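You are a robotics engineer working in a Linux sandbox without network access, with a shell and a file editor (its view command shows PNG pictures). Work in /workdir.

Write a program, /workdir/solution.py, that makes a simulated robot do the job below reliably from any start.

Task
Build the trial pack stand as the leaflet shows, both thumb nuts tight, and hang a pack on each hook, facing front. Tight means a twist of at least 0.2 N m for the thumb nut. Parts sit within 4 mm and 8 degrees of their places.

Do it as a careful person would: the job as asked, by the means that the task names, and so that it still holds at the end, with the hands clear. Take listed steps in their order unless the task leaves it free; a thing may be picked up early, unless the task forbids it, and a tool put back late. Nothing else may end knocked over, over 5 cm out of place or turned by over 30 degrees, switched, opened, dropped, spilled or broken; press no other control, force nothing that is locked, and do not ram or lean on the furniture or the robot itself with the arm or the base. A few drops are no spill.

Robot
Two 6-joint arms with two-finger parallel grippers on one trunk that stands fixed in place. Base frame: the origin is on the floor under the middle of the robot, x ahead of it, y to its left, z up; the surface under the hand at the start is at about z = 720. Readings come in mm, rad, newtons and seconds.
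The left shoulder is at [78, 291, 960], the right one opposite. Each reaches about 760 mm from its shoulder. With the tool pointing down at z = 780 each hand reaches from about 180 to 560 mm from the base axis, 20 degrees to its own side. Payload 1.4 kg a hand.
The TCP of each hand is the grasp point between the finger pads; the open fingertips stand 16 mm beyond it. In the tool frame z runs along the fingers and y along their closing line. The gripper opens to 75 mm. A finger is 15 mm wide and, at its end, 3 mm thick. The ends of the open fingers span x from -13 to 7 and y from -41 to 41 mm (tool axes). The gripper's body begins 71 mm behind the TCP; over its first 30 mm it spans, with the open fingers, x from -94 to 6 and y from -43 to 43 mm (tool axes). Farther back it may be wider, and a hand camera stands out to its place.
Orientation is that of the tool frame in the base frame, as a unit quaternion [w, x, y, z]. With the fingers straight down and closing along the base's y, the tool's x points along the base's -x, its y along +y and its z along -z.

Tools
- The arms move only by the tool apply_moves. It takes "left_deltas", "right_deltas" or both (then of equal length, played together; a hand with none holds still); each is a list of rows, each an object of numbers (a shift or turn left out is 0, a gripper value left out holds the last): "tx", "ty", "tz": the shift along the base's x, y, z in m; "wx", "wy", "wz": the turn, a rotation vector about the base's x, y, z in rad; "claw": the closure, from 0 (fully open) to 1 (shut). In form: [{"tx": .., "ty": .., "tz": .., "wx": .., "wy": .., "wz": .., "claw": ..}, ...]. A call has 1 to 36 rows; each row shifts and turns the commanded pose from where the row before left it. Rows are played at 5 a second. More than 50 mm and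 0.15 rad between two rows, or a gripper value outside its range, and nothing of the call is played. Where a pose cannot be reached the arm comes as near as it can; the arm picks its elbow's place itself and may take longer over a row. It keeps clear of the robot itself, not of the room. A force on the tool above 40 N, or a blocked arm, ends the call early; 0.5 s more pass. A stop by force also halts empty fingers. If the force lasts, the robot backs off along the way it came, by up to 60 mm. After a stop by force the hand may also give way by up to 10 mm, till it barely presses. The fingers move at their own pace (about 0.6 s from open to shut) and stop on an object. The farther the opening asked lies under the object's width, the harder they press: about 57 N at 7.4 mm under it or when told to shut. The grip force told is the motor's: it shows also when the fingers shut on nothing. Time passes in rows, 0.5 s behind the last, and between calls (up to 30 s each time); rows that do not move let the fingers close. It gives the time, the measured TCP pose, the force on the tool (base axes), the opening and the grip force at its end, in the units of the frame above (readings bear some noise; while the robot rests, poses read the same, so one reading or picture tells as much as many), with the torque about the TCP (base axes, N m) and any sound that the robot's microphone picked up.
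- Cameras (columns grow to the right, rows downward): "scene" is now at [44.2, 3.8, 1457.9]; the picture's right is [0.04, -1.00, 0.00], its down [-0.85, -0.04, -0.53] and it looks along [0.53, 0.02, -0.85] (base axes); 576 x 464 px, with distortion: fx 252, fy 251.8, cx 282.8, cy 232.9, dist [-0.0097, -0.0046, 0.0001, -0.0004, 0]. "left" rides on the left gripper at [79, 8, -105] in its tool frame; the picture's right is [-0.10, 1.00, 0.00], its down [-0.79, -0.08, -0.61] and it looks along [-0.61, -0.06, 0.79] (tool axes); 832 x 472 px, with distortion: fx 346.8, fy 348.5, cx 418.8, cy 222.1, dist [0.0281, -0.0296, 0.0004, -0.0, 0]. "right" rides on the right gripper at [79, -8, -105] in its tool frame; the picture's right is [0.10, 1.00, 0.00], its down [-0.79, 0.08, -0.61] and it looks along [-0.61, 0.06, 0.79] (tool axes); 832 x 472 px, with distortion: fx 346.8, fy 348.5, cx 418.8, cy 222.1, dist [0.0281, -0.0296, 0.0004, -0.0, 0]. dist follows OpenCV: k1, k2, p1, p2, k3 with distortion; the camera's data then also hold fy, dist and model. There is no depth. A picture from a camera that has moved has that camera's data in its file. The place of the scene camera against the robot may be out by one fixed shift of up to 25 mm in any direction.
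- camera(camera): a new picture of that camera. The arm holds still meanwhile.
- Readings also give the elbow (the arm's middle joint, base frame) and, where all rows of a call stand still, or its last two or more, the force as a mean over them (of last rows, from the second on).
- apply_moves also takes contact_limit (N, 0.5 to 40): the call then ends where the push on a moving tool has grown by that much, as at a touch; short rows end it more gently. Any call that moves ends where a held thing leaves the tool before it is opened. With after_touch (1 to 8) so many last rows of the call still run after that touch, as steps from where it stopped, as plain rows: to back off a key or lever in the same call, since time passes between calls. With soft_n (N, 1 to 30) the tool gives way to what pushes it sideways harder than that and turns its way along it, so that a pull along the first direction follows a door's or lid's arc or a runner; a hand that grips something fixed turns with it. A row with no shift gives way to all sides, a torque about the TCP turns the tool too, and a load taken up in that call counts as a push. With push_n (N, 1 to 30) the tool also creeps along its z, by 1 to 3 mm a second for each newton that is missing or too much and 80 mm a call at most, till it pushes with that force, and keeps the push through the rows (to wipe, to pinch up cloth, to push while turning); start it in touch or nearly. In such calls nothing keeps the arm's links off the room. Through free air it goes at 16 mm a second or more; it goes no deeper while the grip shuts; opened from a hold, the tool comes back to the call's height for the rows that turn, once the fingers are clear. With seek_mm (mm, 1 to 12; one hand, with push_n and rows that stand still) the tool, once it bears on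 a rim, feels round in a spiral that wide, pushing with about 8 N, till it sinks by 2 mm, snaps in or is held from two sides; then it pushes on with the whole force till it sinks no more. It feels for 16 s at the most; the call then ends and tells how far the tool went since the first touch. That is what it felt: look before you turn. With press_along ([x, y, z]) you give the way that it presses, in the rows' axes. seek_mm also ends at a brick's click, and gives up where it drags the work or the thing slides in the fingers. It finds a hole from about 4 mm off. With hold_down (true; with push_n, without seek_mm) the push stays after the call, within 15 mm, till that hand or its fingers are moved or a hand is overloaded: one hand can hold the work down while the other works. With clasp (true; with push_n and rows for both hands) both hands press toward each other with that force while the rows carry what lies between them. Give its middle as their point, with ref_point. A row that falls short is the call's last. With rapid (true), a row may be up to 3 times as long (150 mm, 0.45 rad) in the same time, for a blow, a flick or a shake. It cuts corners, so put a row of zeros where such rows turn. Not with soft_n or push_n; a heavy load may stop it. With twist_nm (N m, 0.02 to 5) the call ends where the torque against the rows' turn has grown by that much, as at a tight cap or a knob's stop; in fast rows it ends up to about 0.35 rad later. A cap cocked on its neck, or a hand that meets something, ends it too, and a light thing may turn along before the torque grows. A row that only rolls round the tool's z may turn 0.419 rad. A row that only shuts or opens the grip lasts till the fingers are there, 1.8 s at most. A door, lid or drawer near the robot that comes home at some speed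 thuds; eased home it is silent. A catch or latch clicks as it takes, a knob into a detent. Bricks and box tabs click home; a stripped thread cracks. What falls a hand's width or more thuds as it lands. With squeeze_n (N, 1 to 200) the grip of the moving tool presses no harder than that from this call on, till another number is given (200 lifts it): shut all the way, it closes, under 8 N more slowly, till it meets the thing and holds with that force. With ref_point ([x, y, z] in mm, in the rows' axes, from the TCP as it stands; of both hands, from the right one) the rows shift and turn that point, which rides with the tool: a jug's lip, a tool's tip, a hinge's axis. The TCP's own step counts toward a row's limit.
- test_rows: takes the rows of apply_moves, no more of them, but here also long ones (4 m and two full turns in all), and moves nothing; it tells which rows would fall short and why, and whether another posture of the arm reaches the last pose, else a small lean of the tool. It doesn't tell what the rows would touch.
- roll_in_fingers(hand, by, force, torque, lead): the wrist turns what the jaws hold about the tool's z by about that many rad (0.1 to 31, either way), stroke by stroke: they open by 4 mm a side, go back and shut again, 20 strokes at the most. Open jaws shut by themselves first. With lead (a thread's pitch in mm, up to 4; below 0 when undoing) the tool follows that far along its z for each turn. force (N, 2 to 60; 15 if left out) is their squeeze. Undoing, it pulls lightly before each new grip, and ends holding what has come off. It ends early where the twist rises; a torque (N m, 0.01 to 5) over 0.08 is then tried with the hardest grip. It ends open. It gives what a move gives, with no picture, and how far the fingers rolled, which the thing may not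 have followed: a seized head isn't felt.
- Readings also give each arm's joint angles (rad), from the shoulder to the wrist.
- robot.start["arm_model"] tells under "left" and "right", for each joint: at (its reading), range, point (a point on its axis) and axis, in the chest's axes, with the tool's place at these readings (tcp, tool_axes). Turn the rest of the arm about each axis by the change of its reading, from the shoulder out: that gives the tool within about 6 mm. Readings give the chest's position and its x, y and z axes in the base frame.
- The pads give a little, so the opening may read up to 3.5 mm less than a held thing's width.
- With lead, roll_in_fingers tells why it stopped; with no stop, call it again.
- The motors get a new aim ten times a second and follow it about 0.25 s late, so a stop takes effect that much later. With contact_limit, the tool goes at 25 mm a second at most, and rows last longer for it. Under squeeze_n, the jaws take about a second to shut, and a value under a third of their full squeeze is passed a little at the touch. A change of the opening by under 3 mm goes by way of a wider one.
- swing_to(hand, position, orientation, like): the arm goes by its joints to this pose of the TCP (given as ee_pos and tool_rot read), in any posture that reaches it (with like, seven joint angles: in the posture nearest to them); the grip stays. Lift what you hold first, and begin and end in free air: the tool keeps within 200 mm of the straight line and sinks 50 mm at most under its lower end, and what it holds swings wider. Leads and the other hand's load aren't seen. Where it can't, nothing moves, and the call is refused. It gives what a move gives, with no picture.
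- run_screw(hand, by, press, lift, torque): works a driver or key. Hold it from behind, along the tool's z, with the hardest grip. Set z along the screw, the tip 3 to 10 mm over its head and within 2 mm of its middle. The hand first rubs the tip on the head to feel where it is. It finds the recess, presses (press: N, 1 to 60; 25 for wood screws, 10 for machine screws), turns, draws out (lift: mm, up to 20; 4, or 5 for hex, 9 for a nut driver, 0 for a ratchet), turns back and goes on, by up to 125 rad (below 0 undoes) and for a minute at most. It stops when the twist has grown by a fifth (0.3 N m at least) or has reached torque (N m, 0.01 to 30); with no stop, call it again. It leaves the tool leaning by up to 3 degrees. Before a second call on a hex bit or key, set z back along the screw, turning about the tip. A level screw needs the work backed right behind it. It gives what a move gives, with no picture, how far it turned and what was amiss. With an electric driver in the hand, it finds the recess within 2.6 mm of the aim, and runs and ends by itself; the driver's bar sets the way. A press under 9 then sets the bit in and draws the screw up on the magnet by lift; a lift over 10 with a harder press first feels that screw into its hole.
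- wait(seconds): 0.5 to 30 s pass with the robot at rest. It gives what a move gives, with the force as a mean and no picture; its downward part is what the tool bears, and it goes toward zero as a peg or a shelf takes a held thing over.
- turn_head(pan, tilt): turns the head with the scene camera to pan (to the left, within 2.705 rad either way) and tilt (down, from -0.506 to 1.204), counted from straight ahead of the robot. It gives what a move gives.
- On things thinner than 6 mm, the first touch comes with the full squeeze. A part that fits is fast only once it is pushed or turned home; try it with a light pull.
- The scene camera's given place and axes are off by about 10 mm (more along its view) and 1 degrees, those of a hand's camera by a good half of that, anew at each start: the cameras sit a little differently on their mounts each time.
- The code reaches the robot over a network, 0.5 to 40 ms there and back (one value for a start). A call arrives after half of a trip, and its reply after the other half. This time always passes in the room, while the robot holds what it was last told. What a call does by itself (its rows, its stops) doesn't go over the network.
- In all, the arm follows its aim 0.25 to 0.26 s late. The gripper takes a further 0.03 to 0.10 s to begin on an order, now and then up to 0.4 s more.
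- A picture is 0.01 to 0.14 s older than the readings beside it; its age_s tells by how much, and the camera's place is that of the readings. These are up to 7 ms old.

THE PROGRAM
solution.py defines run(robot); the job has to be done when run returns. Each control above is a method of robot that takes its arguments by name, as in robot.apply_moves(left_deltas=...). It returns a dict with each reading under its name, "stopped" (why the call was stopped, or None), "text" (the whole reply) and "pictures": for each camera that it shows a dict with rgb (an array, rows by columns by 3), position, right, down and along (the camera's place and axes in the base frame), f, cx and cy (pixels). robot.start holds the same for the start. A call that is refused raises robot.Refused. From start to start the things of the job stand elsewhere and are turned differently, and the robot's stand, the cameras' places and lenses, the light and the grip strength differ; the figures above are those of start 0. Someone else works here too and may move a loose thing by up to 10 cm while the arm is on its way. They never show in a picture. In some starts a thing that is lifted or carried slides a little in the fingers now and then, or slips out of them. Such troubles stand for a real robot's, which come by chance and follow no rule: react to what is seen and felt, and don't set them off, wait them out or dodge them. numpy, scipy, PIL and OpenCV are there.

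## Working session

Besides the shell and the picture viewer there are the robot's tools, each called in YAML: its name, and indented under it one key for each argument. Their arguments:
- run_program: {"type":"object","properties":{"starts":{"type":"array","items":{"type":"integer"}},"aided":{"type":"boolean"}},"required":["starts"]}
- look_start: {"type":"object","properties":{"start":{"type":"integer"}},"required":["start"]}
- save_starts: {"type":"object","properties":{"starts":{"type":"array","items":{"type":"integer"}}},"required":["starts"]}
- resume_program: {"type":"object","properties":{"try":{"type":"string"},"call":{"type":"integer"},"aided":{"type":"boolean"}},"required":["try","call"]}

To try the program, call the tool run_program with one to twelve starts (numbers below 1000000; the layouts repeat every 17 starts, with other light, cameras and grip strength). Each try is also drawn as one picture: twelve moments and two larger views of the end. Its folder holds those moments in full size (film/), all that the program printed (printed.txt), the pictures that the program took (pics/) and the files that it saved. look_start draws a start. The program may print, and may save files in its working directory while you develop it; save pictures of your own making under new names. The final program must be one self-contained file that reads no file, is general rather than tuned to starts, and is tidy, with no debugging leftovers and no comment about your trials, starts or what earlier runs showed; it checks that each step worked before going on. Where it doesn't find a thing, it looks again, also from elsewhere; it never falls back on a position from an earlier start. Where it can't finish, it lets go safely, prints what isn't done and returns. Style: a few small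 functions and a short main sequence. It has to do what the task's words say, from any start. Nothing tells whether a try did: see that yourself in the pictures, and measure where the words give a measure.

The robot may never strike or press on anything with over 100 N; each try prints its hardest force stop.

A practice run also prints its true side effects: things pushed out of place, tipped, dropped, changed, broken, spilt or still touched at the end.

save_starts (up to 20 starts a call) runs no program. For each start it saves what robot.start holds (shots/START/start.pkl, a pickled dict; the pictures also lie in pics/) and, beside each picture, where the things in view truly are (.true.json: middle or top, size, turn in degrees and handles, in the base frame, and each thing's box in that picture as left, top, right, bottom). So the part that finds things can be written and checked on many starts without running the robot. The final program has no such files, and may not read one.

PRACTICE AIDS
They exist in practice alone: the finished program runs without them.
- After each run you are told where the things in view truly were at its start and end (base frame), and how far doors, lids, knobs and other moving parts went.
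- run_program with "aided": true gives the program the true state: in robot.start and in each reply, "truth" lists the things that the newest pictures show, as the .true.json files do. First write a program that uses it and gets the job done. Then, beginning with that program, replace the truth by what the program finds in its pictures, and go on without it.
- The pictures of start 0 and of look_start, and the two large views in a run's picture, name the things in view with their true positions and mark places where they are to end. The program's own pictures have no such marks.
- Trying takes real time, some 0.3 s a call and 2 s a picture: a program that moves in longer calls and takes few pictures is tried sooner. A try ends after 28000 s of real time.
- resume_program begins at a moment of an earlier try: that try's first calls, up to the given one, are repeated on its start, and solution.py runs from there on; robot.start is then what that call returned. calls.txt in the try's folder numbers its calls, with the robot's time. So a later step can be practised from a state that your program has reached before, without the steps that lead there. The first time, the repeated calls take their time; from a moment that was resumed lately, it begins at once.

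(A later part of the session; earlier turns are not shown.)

```bash
cd /workdir/dev; ls; wc -l src/*.py; cat mk.sh; cat script.py; cat tail.py
```

```text
bak
crop.py
dbg.py
ed.py
g1.pkl
g1.py
g2.py
g3.pkl
g3.py
g4.py
g5.py
g6.py
g7.py
geo.py
head0.py
k0.py
lay.py
lg
lib.py
mk.sh
mont.py
near.py
ovs.py
script.py
script_whole.py
shapes0.py
src
t1.py
t10.py
t11.py
t12.py
t13.py
t14.py
t15.py
t16.py
t2.py
t3.py
t4.py
t5.py
t6.py
t7.py
t8.py
t9.py
tail.py
v0.py
x1.py
   109 src/a_geo.py
   250 src/b_shapes.py
   188 src/c_vision.py
   183 src/d_belief.py
    80 src/e_parts.py
   215 src/f_sight.py
   242 src/g_arms.py
   201 src/h_look.py
   205 src/i_plan.py
   153 src/j_hands.py
   284 src/k_fit.py
   123 src/l_job.py
  2233 total
#!/bin/sh
cd /workdir/dev; cat src/*.py tail.py > /workdir/solution.py; python -m py_compile /workdir/solution.py
whole(job,'survey','take_stock','set_base')
# ======== development tail
import pickle as _pk, time as _tm, os as _os, sys as _sys, traceback as _tb
exec(open('/workdir/dev/dbg.py').read())
np.set_printoptions(precision=1,suppress=True,linewidth=220)
_LOG=open('log.txt','w',buffering=1);_T0=_tm.time()
def log(*a): print(*a,file=_LOG)
class Proxy:
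    def __init__(s,r): s.r=r;s.n=0;s.start=r.start;s.Refused=r.Refused;s.truth={};s.last=r.start
    def __getattr__(s,k):
        f=getattr(s.r,k)
        def g(**kw):
            o=f(**kw);s.n+=1
            if k=='test_rows':
                if 'would meet' in o['text']: log('   TEST',o['text'][:200])
                return o
            if k=='camera':
                if 'truth' in o: s.truth=o['truth']
                s.pic=o['pictures'][kw['camera']];return o
            s.last=o;h='left' if 'left_deltas' in kw or kw.get('hand')=='left' else 'right'
            rows=kw.get(h+'_deltas',[]);d=[sum(r.get(a,0) for r in rows)*(1000 if a[0]=='t' else 57.3) for a in('tx','ty','tz','wx','wy','wz')]
            log(f"    #{s.n} {k[:5]} {h[0]} n{len(rows)} {np.array(d)}",{a:b for a,b in kw.items() if 'deltas' not in a and a!='hand'} or '',o.get(h+'_ee_pos'),'F',o.get(h+'_ft_force'),'w',o.get(h+'_width'),'Tz',o.get(h+'_wrist_torque',[0,0,0])[2],o.get(h+'_grasp_force'),o.get('stopped') or '',*[f'{a}={b}' for a,b in o.items() if 'sound' in a or 'heard' in a])
            return o
        return g
def _wrap(cls,name,show=None):
    f=getattr(cls,name)
    def g(self,*a,**k):
        log(f'{_tm.time()-_T0:.0f}s #{self.robot.n} {name}',*[x if isinstance(x,str) else f'grip(p{x.pitch} w{x.width} b{x.centre[2,3]:.0f})' if isinstance(x,Grip) else x[:3,3] if getattr(x,'shape',0)==(4,4) else '' for x in a])
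        try: r=f(self,*a,**k)
        except Setback as e:
            if not getattr(e,'told',0): log('  !!',name,e);e.told=1
            raise
        if show: log('   ->',show(r))
        return r
    setattr(cls,name,g)
for _c,_ns in ((Arms,'travel'),(Eyes,'examine locate survey take_stock'),(Planner,'plan base_way'),(Fitter,'present watch engage release start_nut'),(Job,'fit recover set_base inspect'),(Hands,'grasp check_load set_down fetch put_aside make_room drag_base let_go')):
    for _n in _ns.split(): _wrap(_c,_n)
_gl=Fitter.glance
def _glance(self,hand,*a,**k): _gl(self,hand,*a,**k);_mate(self,'GLANCE')
Fitter.glance=_glance
def _mate(self,tag):
    m=getattr(self,'_m',None)
    if m: log('  ',tag,self.apart(m),untwist(self.offset(m.name))[3:]/DEG,'sd %.2f'%self.doubt(m)[1],*([terr(self,m.name,m.target)] if tag!=' step' and self.robot.truth else []))
_st=Fitter.steer;_wa=Fitter.watch;_pe=Eyes.peer
def _steer(self,hand,mate,*a,**k): self._m=mate;_st(self,hand,mate,*a,**k);_mate(self,' step')
def _watch(self,hand,mate,*a,**k): self._m=mate;_wa(self,hand,mate,*a,**k)
def _peer(self,hand,point,*a,**k):
    r=_pe(self,hand,point,*a,**k)
    if r is not None:
        d=point-self.pose(hand+' camera')[:3,3];log('   ray az %.0f el %.0f d %.0f'%(np.arctan2(d[1],d[0])/DEG,np.arcsin(d[2]/norm(d))/DEG,norm(d)))
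        if self.held(OTHER[hand]): _mate(self,'WATCH')
    return r
Fitter.steer=_steer;Fitter.watch=_watch;Eyes.peer=_peer
_wrap(Fitter,'sink',lambda r:round(r,1));_wrap(Eyes,'spot',str);_wrap(Arms,'glide',lambda r:round(r,2))
_oa=World.observe_all;_SUP={};_ft=World.fitted
def _fitted(self,view,name,*a):
    r=_ft(self,view,name,*a)
    if r[0]: _SUP[name]=r[0].support
    return r
World.fitted=_fitted
def _raw(job,n,view,names):
    pic=dict(job.robot.pic);pic['rgb']=cv2.imencode('.jpg',pic['rgb'],[1,96])[1]
    _pk.dump(dict(pic=pic,camera=view.camera,names=names,cov=job.cov,slots=job.slots,parts=job.parts,openings=job.openings,truth=job.robot.truth,frames={k:(type(f).__name__,f.__dict__) for k,f in job.frames.items()}),open(f'raw_{n:04d}.pkl','wb'))
def _observe_all(self,view,names):
    n=self.robot.n;_raw(self,n,view,names);_SUP.clear();sc=_oa(self,view,names)
    log(f'   #{n} {view.camera}',' '.join(f"{k.split()[0][:3]}{k.split()[-1][0]}:{'-' if v is None else int(v*100)}" for k,v in sc.items()),*([f"sup{_SUP['base'][0]*100:.0f}"] if 'base' in _SUP else []))
    cv2.imwrite(f'ov_{n:04d}.jpg',overlay(self,view,list(sc),scores=sc)[...,::-1],[1,88])
    return sc
World.observe_all=_observe_all
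def checkpoint(job,tag):
    d=dict(job.__dict__);p=d.pop('robot');d['reply']={k:v for k,v in d['reply'].items() if k!='pictures'};d['reserved']=[];d['view']=d['_m']=d['watched']=d['scene']=None
    fr={k:(type(f).__name__,f.__dict__) for k,f in d.pop('frames').items()};gr={h:g.__dict__ for h,g in d.pop('grips').items()}
    _pk.dump((p.n,d,fr,gr),open(f'ck_{p.n:04d}.pkl','wb'));log(f'==== checkpoint {tag} call {p.n}')
def restore(job,f):
    n,d,fr,gr=_pk.load(open(f,'rb'));job.__dict__.update(d);job.robot.n=n;job.frames={}
    for k,(t,dd) in fr.items(): o=object.__new__(globals()[t]);o.__dict__.update(dd);job.frames[k]=o
    for h,dd in gr.items(): o=object.__new__(Grip);o.__dict__.update(dd);job.grips[h]=o
    job.read(job.robot.start);job.setbacks=0
    for k in('tight','seen','missed','faced'): job.__dict__.setdefault(k,set())
    job.reserved=[];job.base_goal=job.base_goal if job.base_goal is not None else job.pose('base') if 'base' in job.frames else None
_fi=Job.fit;_rc=Job.recover
def _fit(self,name): checkpoint(self,name);_fi(self,name);cmp(self,name);rel(self,name)
def _recover(self): checkpoint(self,'setback');_rc(self)
Job.fit=_fit;Job.recover=_recover
def rel(job,name): log('REL',name,untwist(job.offset(name))*[1,1,1,57.3,57.3,57.3],'sd',np.sqrt(np.diag(job.relative(name,SEATS[name][0])[1]))*[1,1,1,57.3,57.3,57.3])
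def state(job):
    for n in job.parts: T=job.pose(n);log(f'  {n:12s} on {job.frames[n].parent:10s}',apply(T,KINDS[n].shape.middle),round(yaw_of(T),1),'tilt',round(np.degrees(np.arccos(min(1,T[2,2]))),1),n in job.sure)
_run=run
def whole(job,*steps):
    with suppress(Setback):
        for step in steps: checkpoint(job,step);job.persist(getattr(job,step))
        for name in SEATS:
            if not job.done(name): job.persist(job.fit,name)
        job.persist(job.inspect)
        for name in PACKS:
            if not job.done(name): job.persist(job.fit,name)
    job.finish()
def run(robot):
    job=Job(Proxy(robot))
    try: exec(open('/workdir/dev/script.py').read(),{**globals(),'job':job,'robot':job.robot})
    except Exception as e: log(_tb.format_exc());print('FAILED',repr(e));checkpoint(job,'failed')
    state(job);print('calls',job.robot.n,'time',round(_tm.time()-_T0))
def cmp(job,*names):
    TN={'stand base':['base'],'parts holder':['holder'],'crossbar':['bar'],'thumb nut':NUTS,'stand post':POSTS,'display hook':HOOKS,'vitamin d pack':PACKS[:1],'probiotic pack':PACKS[1:2],'melatonin pack':PACKS[2:]}
    for n in names:
        T=job.pose(n);m=apply(T,KINDS[n].shape.middle)
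        c=[t for t in job.robot.truth if n in TN.get(t['name'],[])]
        if c:
            t=min(c,key=lambda t:norm(m-t['centre']));log('   TRUE',n,t['centre'],t.get('yaw'),t.get('tilt'),'err',m-t['centre'],round(yaw_of(T),1))

_TN={'stand base':['base'],'parts holder':['holder'],'crossbar':['bar'],'thumb nut':NUTS,'stand post':POSTS,'display hook':HOOKS,'vitamin d pack':PACKS[:1],'probiotic pack':PACKS[1:2],'melatonin pack':PACKS[2:]}
def terr(job,a,b):
    e=[]
    for n in (a,b):
        m=apply(job.pose(n),KINDS[n].shape.middle);c=[t for t in job.robot.truth if n in _TN.get(t['name'],[])]
        if not c: return ''
        e.append(min((m-t['centre'] for t in c),key=norm))
    return 'ERR '+str((e[0]-e[1])@job.pose('base')[:3,:3])
```

```bash
cd /workdir/dev; cat src/a_geo.py src/b_shapes.py src/e_parts.py
```

```text
"""Builds the trial pack stand and hangs the three packs on it.

Every part has a wire model. The models are matched to the edges in the pictures, and one Kalman
filter keeps the places of the parts together with the errors of the arms and the cameras.
Lengths are in mm; poses are 4 x 4 matrices. A part's x runs to the right as seen from its front,
its y to its rear and its z up.
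"""
from collections import namedtuple
from contextlib import suppress
from copy import deepcopy
from functools import lru_cache
from itertools import cycle, islice, product, takewhile

import cv2
import numpy as np
from numpy.linalg import inv, norm, solve
from scipy.spatial import ConvexHull

DEG = np.pi / 180
TABLE = 720.0
SIDE = {'left': 1, 'right': -1}
EYE = np.eye(4)
DOWN = np.diag([-1.0, 1, -1, 1])
CHANCE = np.random.default_rng(0)


class Setback(Exception):
    """A step did not work out; it may be tried again."""


class Blocked(Setback):
    """There is no way for an arm; it has not moved."""


class Hemmed(Setback):
    """A part cannot be taken where it lies."""

    def __init__(self, name):
        super().__init__(f'there is no way to take the {name} to its place')
        self.name = name


# ---------------------------------------------------------------- poses

def shift(x=0.0, y=0.0, z=0.0):
    return np.array([[1, 0, 0, x], [0, 1, 0, y], [0, 0, 1, z], [0, 0, 0, 1.0]])


def turn(axis, degrees):
    i, j = (axis + 1) % 3, (axis + 2) % 3
    pose = np.eye(4)
    pose[i, i] = pose[j, j] = np.cos(degrees * DEG)
    pose[j, i] = np.sin(degrees * DEG)
    pose[i, j] = -pose[j, i]
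    return pose


def rx(degrees):
    return turn(0, degrees)


def ry(degrees):
    return turn(1, degrees)


def rz(degrees):
    return turn(2, degrees)


def apply(pose, points):
    return np.asarray(points, float) @ pose[:3, :3].T + pose[:3, 3]


def twist(step):
    """The pose for a shift and a rotation vector."""
    pose = shift(*step[:3])
    pose[:3, :3] = cv2.Rodrigues(np.array(step[3:], float))[0]
    return pose


def untwist(pose):
    return np.r_[pose[:3, 3], cv2.Rodrigues(pose[:3, :3].copy())[0].ravel()]


def between(start, end):
    """The shift and the turn from one pose to another, in the base's axes."""
    return np.r_[end[:3, 3] - start[:3, 3], untwist(end @ inv(start))[3:]]


def stepped(pose, step):
    return shift(*(pose[:3, 3] + step[:3])) @ twist(np.r_[0, 0, 0, step[3:]]) @ shift(*-pose[:3, 3]) @ pose


def adjoint(pose):
    rot, out = pose[:3, :3], np.zeros((6, 6))
    out[:3, :3] = out[3:, 3:] = rot
    out[:3, 3:] = np.cross(pose[:3, 3], rot.T).T
    return out


def spread(x, y, z, about_x, about_y, about_z):
    """A covariance from deviations in mm and degrees."""
    return np.diag([x, y, z, about_x * DEG, about_y * DEG, about_z * DEG]) ** 2


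def unit(vectors):
    return vectors / (norm(vectors, axis=-1, keepdims=True) + 1e-12)


# ---------------------------------------------------------------- models

def box(x0, x1, y0, y1):
    return np.array([[x0, y0], [x1, y0], [x1, y1], [x0, y1]], float)


def square(half, x=0, y=0):
    return box(x - half, x + half, y - half, y + half)


def disc(radius, x=0, y=0, corners=20):
    angles = np.arange(corners) * 2 * np.pi / corners
    return np.c_[x + radius * np.cos(angles), y + radius * np.sin(angles)]


def level(outline, z, frame=EYE):
    return apply(frame, np.c_[outline, np.full(len(outline), z)])


class Shape:
    """Convex solids, the edges that a camera sees on them and spots of known colour."""

    def __init__(self, spacing, contrast=8):
        self.spacing, self.contrast = spacing, contrast
        self.solids, self.hulls, self.rims, self.lines, self.marks = [], [], [], [], []

    def edge(self, start, end, face, other_face, seen=True, smooth=False):
        length = norm(end - start)
        count = max(1, int(length / self.spacing + 0.6))
        self.rims += list(np.linspace(start, end, 2 + int(length / max(7, self.spacing))))
        for t in (np.arange(count) + 0.5) / count if seen else ():
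            self.lines.append(np.r_[start + t * (end - start), (end - start) / length, face, other_face, smooth, length / count])

    def outline(self, outline, z, frame=EYE):
        points = level(outline, z + 0.01, frame)
        for start, end in zip(points, np.roll(points, -1, 0)):
            self.edge(start, end, frame[:3, 2], frame[:3, 2])

    def prism(self, outline, z0, z1, frame=EYE, top=None, seen='bottom top sides'):
        low, high = level(outline, z0, frame), level(outline if top is None else top, z1, frame)
        self.solids.append(np.unique(ConvexHull(np.r_[low, high]).equations.round(5), axis=0))
        self.hulls.append(np.linspace(low, high, 5).reshape(-1, 3))
        faces, up = unit(np.cross(np.roll(low, -1, 0) - low, high - low)), frame[:3, 2]
        for i in range(len(low)):
            self.edge(low[i - 1], low[i], faces[i - 1], -up, 'bottom' in seen)
            self.edge(high[i - 1], high[i], faces[i - 1], up, 'top' in seen)
            self.edge(low[i], high[i], faces[i - 1], faces[i], 'sides' in seen, faces[i - 1] @ faces[i] > 0.8)

    def paint(self, colour, xs, ys, z, frame=EYE):
        for point in level(list(product(xs, ys)), z + 0.01, frame):
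            self.marks.append(np.r_[point, frame[:3, 2], COLOURS.index(colour)])

    def finish(self):
        lines, marks = np.reshape(self.lines, (-1, 14)), np.reshape(self.marks, (-1, 7))
        self.points, self.along, self.faces = lines[:, :3], lines[:, 3:6], lines[:, 6:12].reshape(-1, 2, 3)
        self.smooth, self.lengths = lines[:, 12] > 0, lines[:, 13]
        self.spots, self.spot_faces, self.colours = marks[:, :3], marks[:, 3:6], marks[:, 6].astype(int)
        self.planes = np.vstack(self.solids)
        self.firsts = np.cumsum([0] + [len(solid) for solid in self.solids[:-1]])
        rims = np.array(self.rims)
        self.dots = rims[np.unique((rims / 2.5).round(), axis=0, return_index=True)[1]]
        self.corners = rims[ConvexHull(rims).vertices]
        self.low, self.high = rims.min(0), rims.max(0)
        self.middle = (self.low + self.high) / 2
        self.radius = norm(rims - self.middle, axis=1).max()
        return self

    def distance(self, points, limit, radii=0):
        """How near the nearest point or ball comes, up to a limit."""
        near = np.maximum(self.low - points, points - self.high).max(1) < limit + radii
        if not near.any():
            return limit
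        heights = self.planes[:, :3] @ points[near].T + self.planes[:, 3:] - np.broadcast_to(radii, len(near))[near]
        return min(limit, np.maximum.reduceat(heights, self.firsts).min())

    def hides(self, eye, points, grown=-0.2):
        height = self.planes[:, :3] @ eye + self.planes[:, 3] - grown
        rate = (points - eye) @ self.planes[:, :3].T + 1e-9
        enter = np.maximum.reduceat(np.where(rate < 0, -height / rate, 0), self.firsts, 1)
        leave = np.minimum.reduceat(np.where(rate > 0, -height / rate, 1), self.firsts, 1)
        return (np.maximum(enter, 0) < np.minimum(leave, 1)).any(1)

    def facing(self, eye, most=1000):
        """The edge points and the spots that an eye at this place sees."""
        cosines = (unit(eye - self.points)[:, None] * self.faces).sum(2)
        edges = np.flatnonzero(np.where(self.smooth, cosines.prod(1) < 0, cosines.max(1) > 0.03))
        edges = edges[::1 + len(edges) // most]
        spots = np.flatnonzero((unit(eye - self.spots) * self.spot_faces).sum(1) > 0.15)
        return edges[~self.hides(eye, self.points[edges])], spots[~self.hides(eye, self.spots[spots])]


def gap(shape, pose, other, other_pose, limit=30.0):
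    """The clearance between two shapes, up to a limit."""
    offset = inv(other_pose) @ pose
    if norm(apply(offset, shape.middle) - other.middle) > shape.radius + other.radius + limit:
        return limit
    limit = other.distance(apply(offset, shape.dots), limit)
    return shape.distance(apply(inv(offset), other.dots), limit) if limit > 0 else limit


COLOURS = ['red', 'orange', 'green', 'blue', 'dark', 'pale', 'thin']
FEET, PLATE, SOCKET_X, SOCKET_Y, SOCKET_TOP = 3.0, 8.0, 122.0, 30.0, 38.0
SHOULDER, STUD_TOP, BAR_HEIGHT, NUT_HEIGHT = 130.0, 158.0, 20.0, 16.0
HOOK_PITCH, ROD_Z, ROD_TIP, HOLE_TOP = 73.0, -14.0, np.array([0, -62.3, -8.5]), 88.0


def base_shape():
    shape = Shape(6)
    shape.prism(square(3), 0, FEET, seen='')
    shape.prism(box(-140, 140, -60, 60), FEET, PLATE)
    shape.outline(box(-100, 100, -55.1, -28.8), PLATE + 0.3)
    shape.paint('red', np.linspace(-90, 90, 10), [-48, -36], PLATE)
    shape.paint('dark', np.linspace(-125, 125, 9), [-10, 48], PLATE)
    shape.spacing = 4
    for x in (-SOCKET_X, SOCKET_X):
        shape.prism(square(10.6, x, SOCKET_Y), PLATE, SOCKET_TOP)
        shape.outline(square(7.4, x, SOCKET_Y), SOCKET_TOP)
    return shape.finish()


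def holder_shape():
    shape = Shape(6)
    shape.prism(box(-75, 75, -85, 85), 0, 10)
    shape.prism(box(-72, 72, -8, -2), 10, 45)
    for x in (-40, 40):
        shape.prism(square(14, x, 60), 10, 28)
    shape.paint('orange', [-66, -26, 26, 66], [-76, -45, 30, 76], 10)
    shape.paint('pale', [-88, 88], [-60, 0, 60], 0)
    shape.paint('pale', [-50, 0, 50], [-98, 110], 0)
    return shape.finish()


def post_shape():
    shape = Shape(5)
    shape.prism(square(7), 0, SHOULDER, seen='sides')
    shape.prism(disc(3, corners=12), SHOULDER, STUD_TOP, seen='top sides')
    shape.spacing = 1.5
    shape.prism(square(7), 0, SHOULDER, seen='bottom top')
    return shape.finish()


def bar_shape():
    shape = Shape(4)
    shape.prism(box(-113.5, 113.5, -3, 3), 0, BAR_HEIGHT, seen='bottom top')
    shape.spacing = 1.8
    for x in (-SOCKET_X, SOCKET_X):
        shape.prism(disc(9, x), 0, BAR_HEIGHT)
        shape.outline(disc(3.5, x, corners=10), BAR_HEIGHT)
    for hook, side in product((-HOOK_PITCH, 0, HOOK_PITCH), (-14.5, 14.5)):
        stop = np.array([[-3, 0.1], [3, 0.1], [1.5, 3], [-1.5, 3]]) + [hook + side, BAR_HEIGHT]
        shape.prism(stop, -3, 3, rx(90), seen='sides')
    for frame, z in ((rx(90), 3), (rz(180) @ rx(90), 3)):
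        shape.paint('dark', np.linspace(-105, 105, 8), [10], z, frame)
    shape.paint('dark', [-128, -100, -73, -37, 0, 37, 73, 100, 128], [0], BAR_HEIGHT)
    shape.paint('pale', [-100, -50, 0, 50, 100], [-24, 24], 0)
    shape.paint('pale', [-148, 148], [0], 0)
    return shape.finish()


def nut_shape():
    shape = Shape(2)
    shape.prism(disc(13.5, corners=32), 0, NUT_HEIGHT)
    shape.paint('red', [-6, 6], [-6, 6], NUT_HEIGHT)
    for yaw in range(0, 360, 45):
        shape.paint('red', [0], [8], 13.5, rz(yaw) @ rx(90))
        shape.paint('pale', [23], [0], 0, rz(yaw))
    return shape.finish()


def hook_shape():
    """The origin lies on the top of the bar that the hook hangs on."""
    shape = Shape(2, contrast=5)
    for yaw, length in ((0, 18.7), (180, 22)):
        leg = np.array([[3.3, 2.6 - length], [6.3, -length], [6.3, 1.5], [3.3, 1.5]])
        shape.prism(leg, -10, 10, rz(yaw + 90) @ rx(90), seen='')
        for start, end, face in ((leg[3] - [0, 1.5], leg[0], [0, -1, 0]), (leg[0], leg[1], [0, -0.65, -0.76]), (leg[1], leg[2] + [0, 1.5], [0, 1, 0])):
            for x in (-10, 10):
                shape.edge(*apply(rz(yaw), [(x, *start), (x, *end), face, (x / 10, 0, 0)]))
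        shape.edge(*apply(rz(yaw), [(-10, *leg[1]), (10, *leg[1]), (0, 1, 0), (0, -0.65, -0.76)]))
    shape.prism(box(-10, 10, -6.3, 6.3), 0, 3, seen='top')
    shape.prism(disc(2.2, 0, ROD_Z, 12), 6.3, 52.5, rx(90), seen='sides')
    shape.prism(disc(2.2, corners=12), 0, 11.3, shift(0, -52.5, ROD_Z) @ rx(60.7), seen='top sides')
    for roll in range(0, 360, 90):
        shape.paint('thin', [0], [-16, -25, -34, -43, -52], 2.2, shift(0, 0, ROD_Z) @ ry(roll))
    return shape.finish()


def pack_shape(colour):
    shape = Shape(3.5)
    shape.prism(box(-24, 24, -10, 10), 0, 66)
    shape.prism(np.array([[-24, 66], [24, 66], [24, 91], [21, 94], [-21, 94], [-24, 91]]), -1, 1, rx(90))
    for side in (EYE, rz(180)):
        shape.outline(box(-21.2, 21.2, 15.8, 57), 10, side @ rx(90))
        shape.paint(colour, [-12, 12], [62], 10, side @ rx(90))
        shape.outline(np.array([[-12, 74.4], [12, 74.4], [0, HOLE_TOP]]), 1, side @ rx(90))
        shape.paint(colour, [-17, 17], [72, 86], 1, side @ rx(90))
        shape.paint(colour, [0], [12, 33, 54], 24, side @ rz(90) @ rx(90))
        shape.paint(colour, [-14, 14], [6], 66, side)
        shape.paint('pale', [-14, 14], [32], 10, side @ rx(90))
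    return shape.finish()


@lru_cache(None)
def gripper_shape(opening, with_arm=True):
    """Fingers, palm and, with_arm, the motors and the camera; in the tool's frame."""
    shape = Shape(22)
    for side in (-1, 1):
        slices = [(z, box(back, 7, *sorted([side * opening / 2, side * (opening / 2 + thick)])))
                  for z, back, thick in ((-57, -92, 26), (-33, -49, 16), (-12, -29, 7.5), (16, -5, 3))]
        for (z0, wide), (z1, narrow) in zip(slices, slices[1:]):
            shape.prism(wide, z0, z1, top=narrow, seen='')
    shape.prism(box(-94, 8, -opening / 2 - 26, opening / 2 + 26), -68, -57, seen='')
    shape.prism(box(-94, 8, -45, 45), -101, -57, seen='')
    if with_arm:
        shape.prism(disc(40, -44, corners=8), -200, -101, seen='')
        shape.prism(box(-10, 98, -20, 20), -124, -86, seen='')
    return shape.finish()


@lru_cache(None)
def fingers_shape(opening):
    """The outlines of the fingers as the hand's camera sees them."""
    shape = Shape(2.5)
    shape.prism(square(1), -500, -499, seen='')
    front = np.array([1.0, 0, 0])
    outer = [[6, 2.57, 14], [6, 5.08, 0], [6, 7.7, -14], [6, 10.28, -20], [6, 16.55, -35], [6, 21.2, -46]]
    inner = [[-5.76, 0.09, 14], [-12.07, -0.03, 6], [-18.83, 0, -2], [-31.18, 0.9, -15], [-44.36, 1.8, -30]]
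    for side, line in product((-1, 1), (outer, inner)):
        line = (np.array(line) + [0, opening / 2, 0]) * [1, side, 1]
        for start, end in zip(line, line[1:]):
            shape.edge(start, end, front, front)
    return shape.finish()


def elbow_room_shape():
    """The room that a hand needs around a part."""
    shape = Shape(30)
    shape.prism(disc(120, corners=8), 0, 5, seen='')
    return shape.finish()


def deck_shape():
    """The plate and the columns that the arms stand on, with the distance that the robot keeps from them."""
    shape = Shape(12)
    shape.prism(box(0, 166, -520, 520), 805, 852, seen='')
    for side in SIDE.values():
        shape.prism(disc(70, 60, 300 * side, 12), 852, 1000, seen='')
    return shape.finish()


# ---------------------------------------------------------------- the parts

class Grip:
    """The tool's pose on a part: the point gripped, the frame whose y the jaws close along, the tool's pitch
    in that frame and how far the tool is drawn back so that only the fingertips hold."""

    def __init__(self, point, frame, width, pitch, back=0.0, cost=0.0, fits=True, spare=20):
        self.pose = shift(*point) @ frame @ ry(-pitch) @ DOWN @ shift(0, 0, -back)
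        self.centre = shift(0, 0, back)
        self.width, self.opening, self.pitch, self.fits = width, min(75, round(width) + spare), pitch, fits
        self.cost, self.least = cost + back / 12, width - min(4.5, 0.7 * width)


class Kind:
    """A kind of part: its model, the colour it is looked for by, how it can lie and how it can be gripped."""

    def __init__(self, shape, colour, rests, grips=(), twins=(EYE,), squeeze=200, wobble=0.2):
        self.shape, self.colour, self.grips, self.twins, self.squeeze = shape, colour, list(grips), twins, squeeze
        self.lying = spread(80, 80, 0.25 + wobble / 4, wobble, wobble, 30)
        self.rests = [shift(0, 0, -apply(rest, shape.corners)[:, 2].min()) @ shift(*-apply(rest, shape.middle)[:2]) @ rest
                      for rest in rests]


def post_grips():
    for yaw, pitch, back in product((0, 90, 180, 270), range(-60, 61, 10), (0, 15)):
        yield Grip((0, 0, 106), rz(yaw), 14, pitch, back, abs(pitch - 10) / 30)


def bar_grips():
    for yaw, along, pitch in product((0, 180), (-80, -37, 0, 37, 80), range(-30, 41, 10)):
        eye_in_view = along == -80 and 10 <= pitch <= 30
        yield Grip(apply(rz(yaw), (along, 0, 13)), rz(yaw), 6, pitch, 7, abs(pitch) / 60 + abs(along) / 60, eye_in_view)


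def nut_grips():
    for yaw, pitch in product(range(0, 360, 15), range(-30, 41, 10)):
        yield Grip((0, 0, 10), rz(yaw), 27, pitch, 9 + abs(pitch) / 12, abs(pitch) / 20, pitch == 0)


def hook_grips():
    for yaw, pitch in product((0, 180), range(-30, 41, 10)):
        yield Grip((0, 0, -3), rz(yaw), 12.6, pitch, 11 + abs(pitch) / 10, abs(pitch) / 30)
    for yaw, pitch, side in product((0, 180), (43, 47, 60, 75, 90, 105), (-1, 1)):
        yield Grip(apply(rz(yaw), (-4 * side, 0, -2)), rz(yaw), 12.6, pitch * side, 11, 1.5, False)
    for yaw, pitch, side in product((90, 270), (7, 20, 35, 47, 70, 90, 110, 133, 150, 170), (-1, 1)):
        yield Grip((0, -3, -7), rz(yaw), 20, pitch * side, 15, 2.5, False, 12)
    for yaw, pitch in product((90, 270), range(-30, 31, 10)):
        yield Grip((0, -20, ROD_Z), rz(yaw), 4.4, pitch, 13.5, 5, False, 14)


def pack_grips():
    for yaw, pitch, back in product((90, 270), range(-60, 61, 10), (0, 13)):
        yield Grip((0, 0, 47), rz(yaw), 48, pitch, back, abs(pitch - 30) / 40, yaw == 90 and pitch >= 20)
    for yaw, pitch, side in product((90, 270), (75, 90, 105), (-1, 1)):
        yield Grip((0, 0, 35), rz(yaw), 48, pitch * side, 13, 2, False)
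    for yaw, pitch in product((0, 180), range(-105, 106, 15)):
        yield Grip((0, 0, 52), rz(yaw), 20, pitch, 8, 3, False)


def base_grips():
    for x, yaw, pitch in product((-SOCKET_X, SOCKET_X), (0, 90, 180, 270), range(-30, 41, 10)):
        yield Grip((x, SOCKET_Y, 25), rz(yaw), 21.2, pitch, 5, abs(pitch) / 40)


BASE = Kind(base_shape(), 'dark', [EYE], base_grips())
HOLDER = Kind(holder_shape(), 'orange', [EYE])
POST = Kind(post_shape(), None, [EYE, rx(90)], post_grips(), [rz(yaw) for yaw in (0, 90, 180, 270)])
BAR = Kind(bar_shape(), 'dark', [EYE], bar_grips(), [EYE, rz(180)])
NUT = Kind(nut_shape(), 'red', [EYE], nut_grips(), [rz(yaw) for yaw in range(0, 360, 15)])
HOOK = Kind(hook_shape(), 'thin', [rx(7), ry(90) @ rz(4), ry(-90) @ rz(-4), ry(180) @ rx(-9), rx(-90)], hook_grips(), wobble=5)
POSTS, NUTS, HOOKS = ['left post', 'right post'], ['first nut', 'second nut'], ['first hook', 'second hook', 'third hook']
PACKS = ['orange pack', 'green pack', 'blue pack']
KINDS = {'base': BASE, 'holder': HOLDER, 'bar': BAR, **dict.fromkeys(NUTS, NUT),
         **{name: Kind(pack_shape(name.split()[0]), name.split()[0], [EYE, rx(90), rx(-90), ry(90), ry(-90)], pack_grips(), squeeze=20) for name in PACKS},
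         **dict.fromkeys(POSTS, POST), **dict.fromkeys(HOOKS, HOOK)}
IN_HOLDER = {**{name: shift(x, 60, 10) for name, x in zip(POSTS, (-40, 40))},
             **{name: shift(x, -5, 45) @ rx(1) for name, x in zip(HOOKS, (-52, 0, 52))}}
DECK, ELBOW_ROOM = deck_shape(), elbow_room_shape()
```

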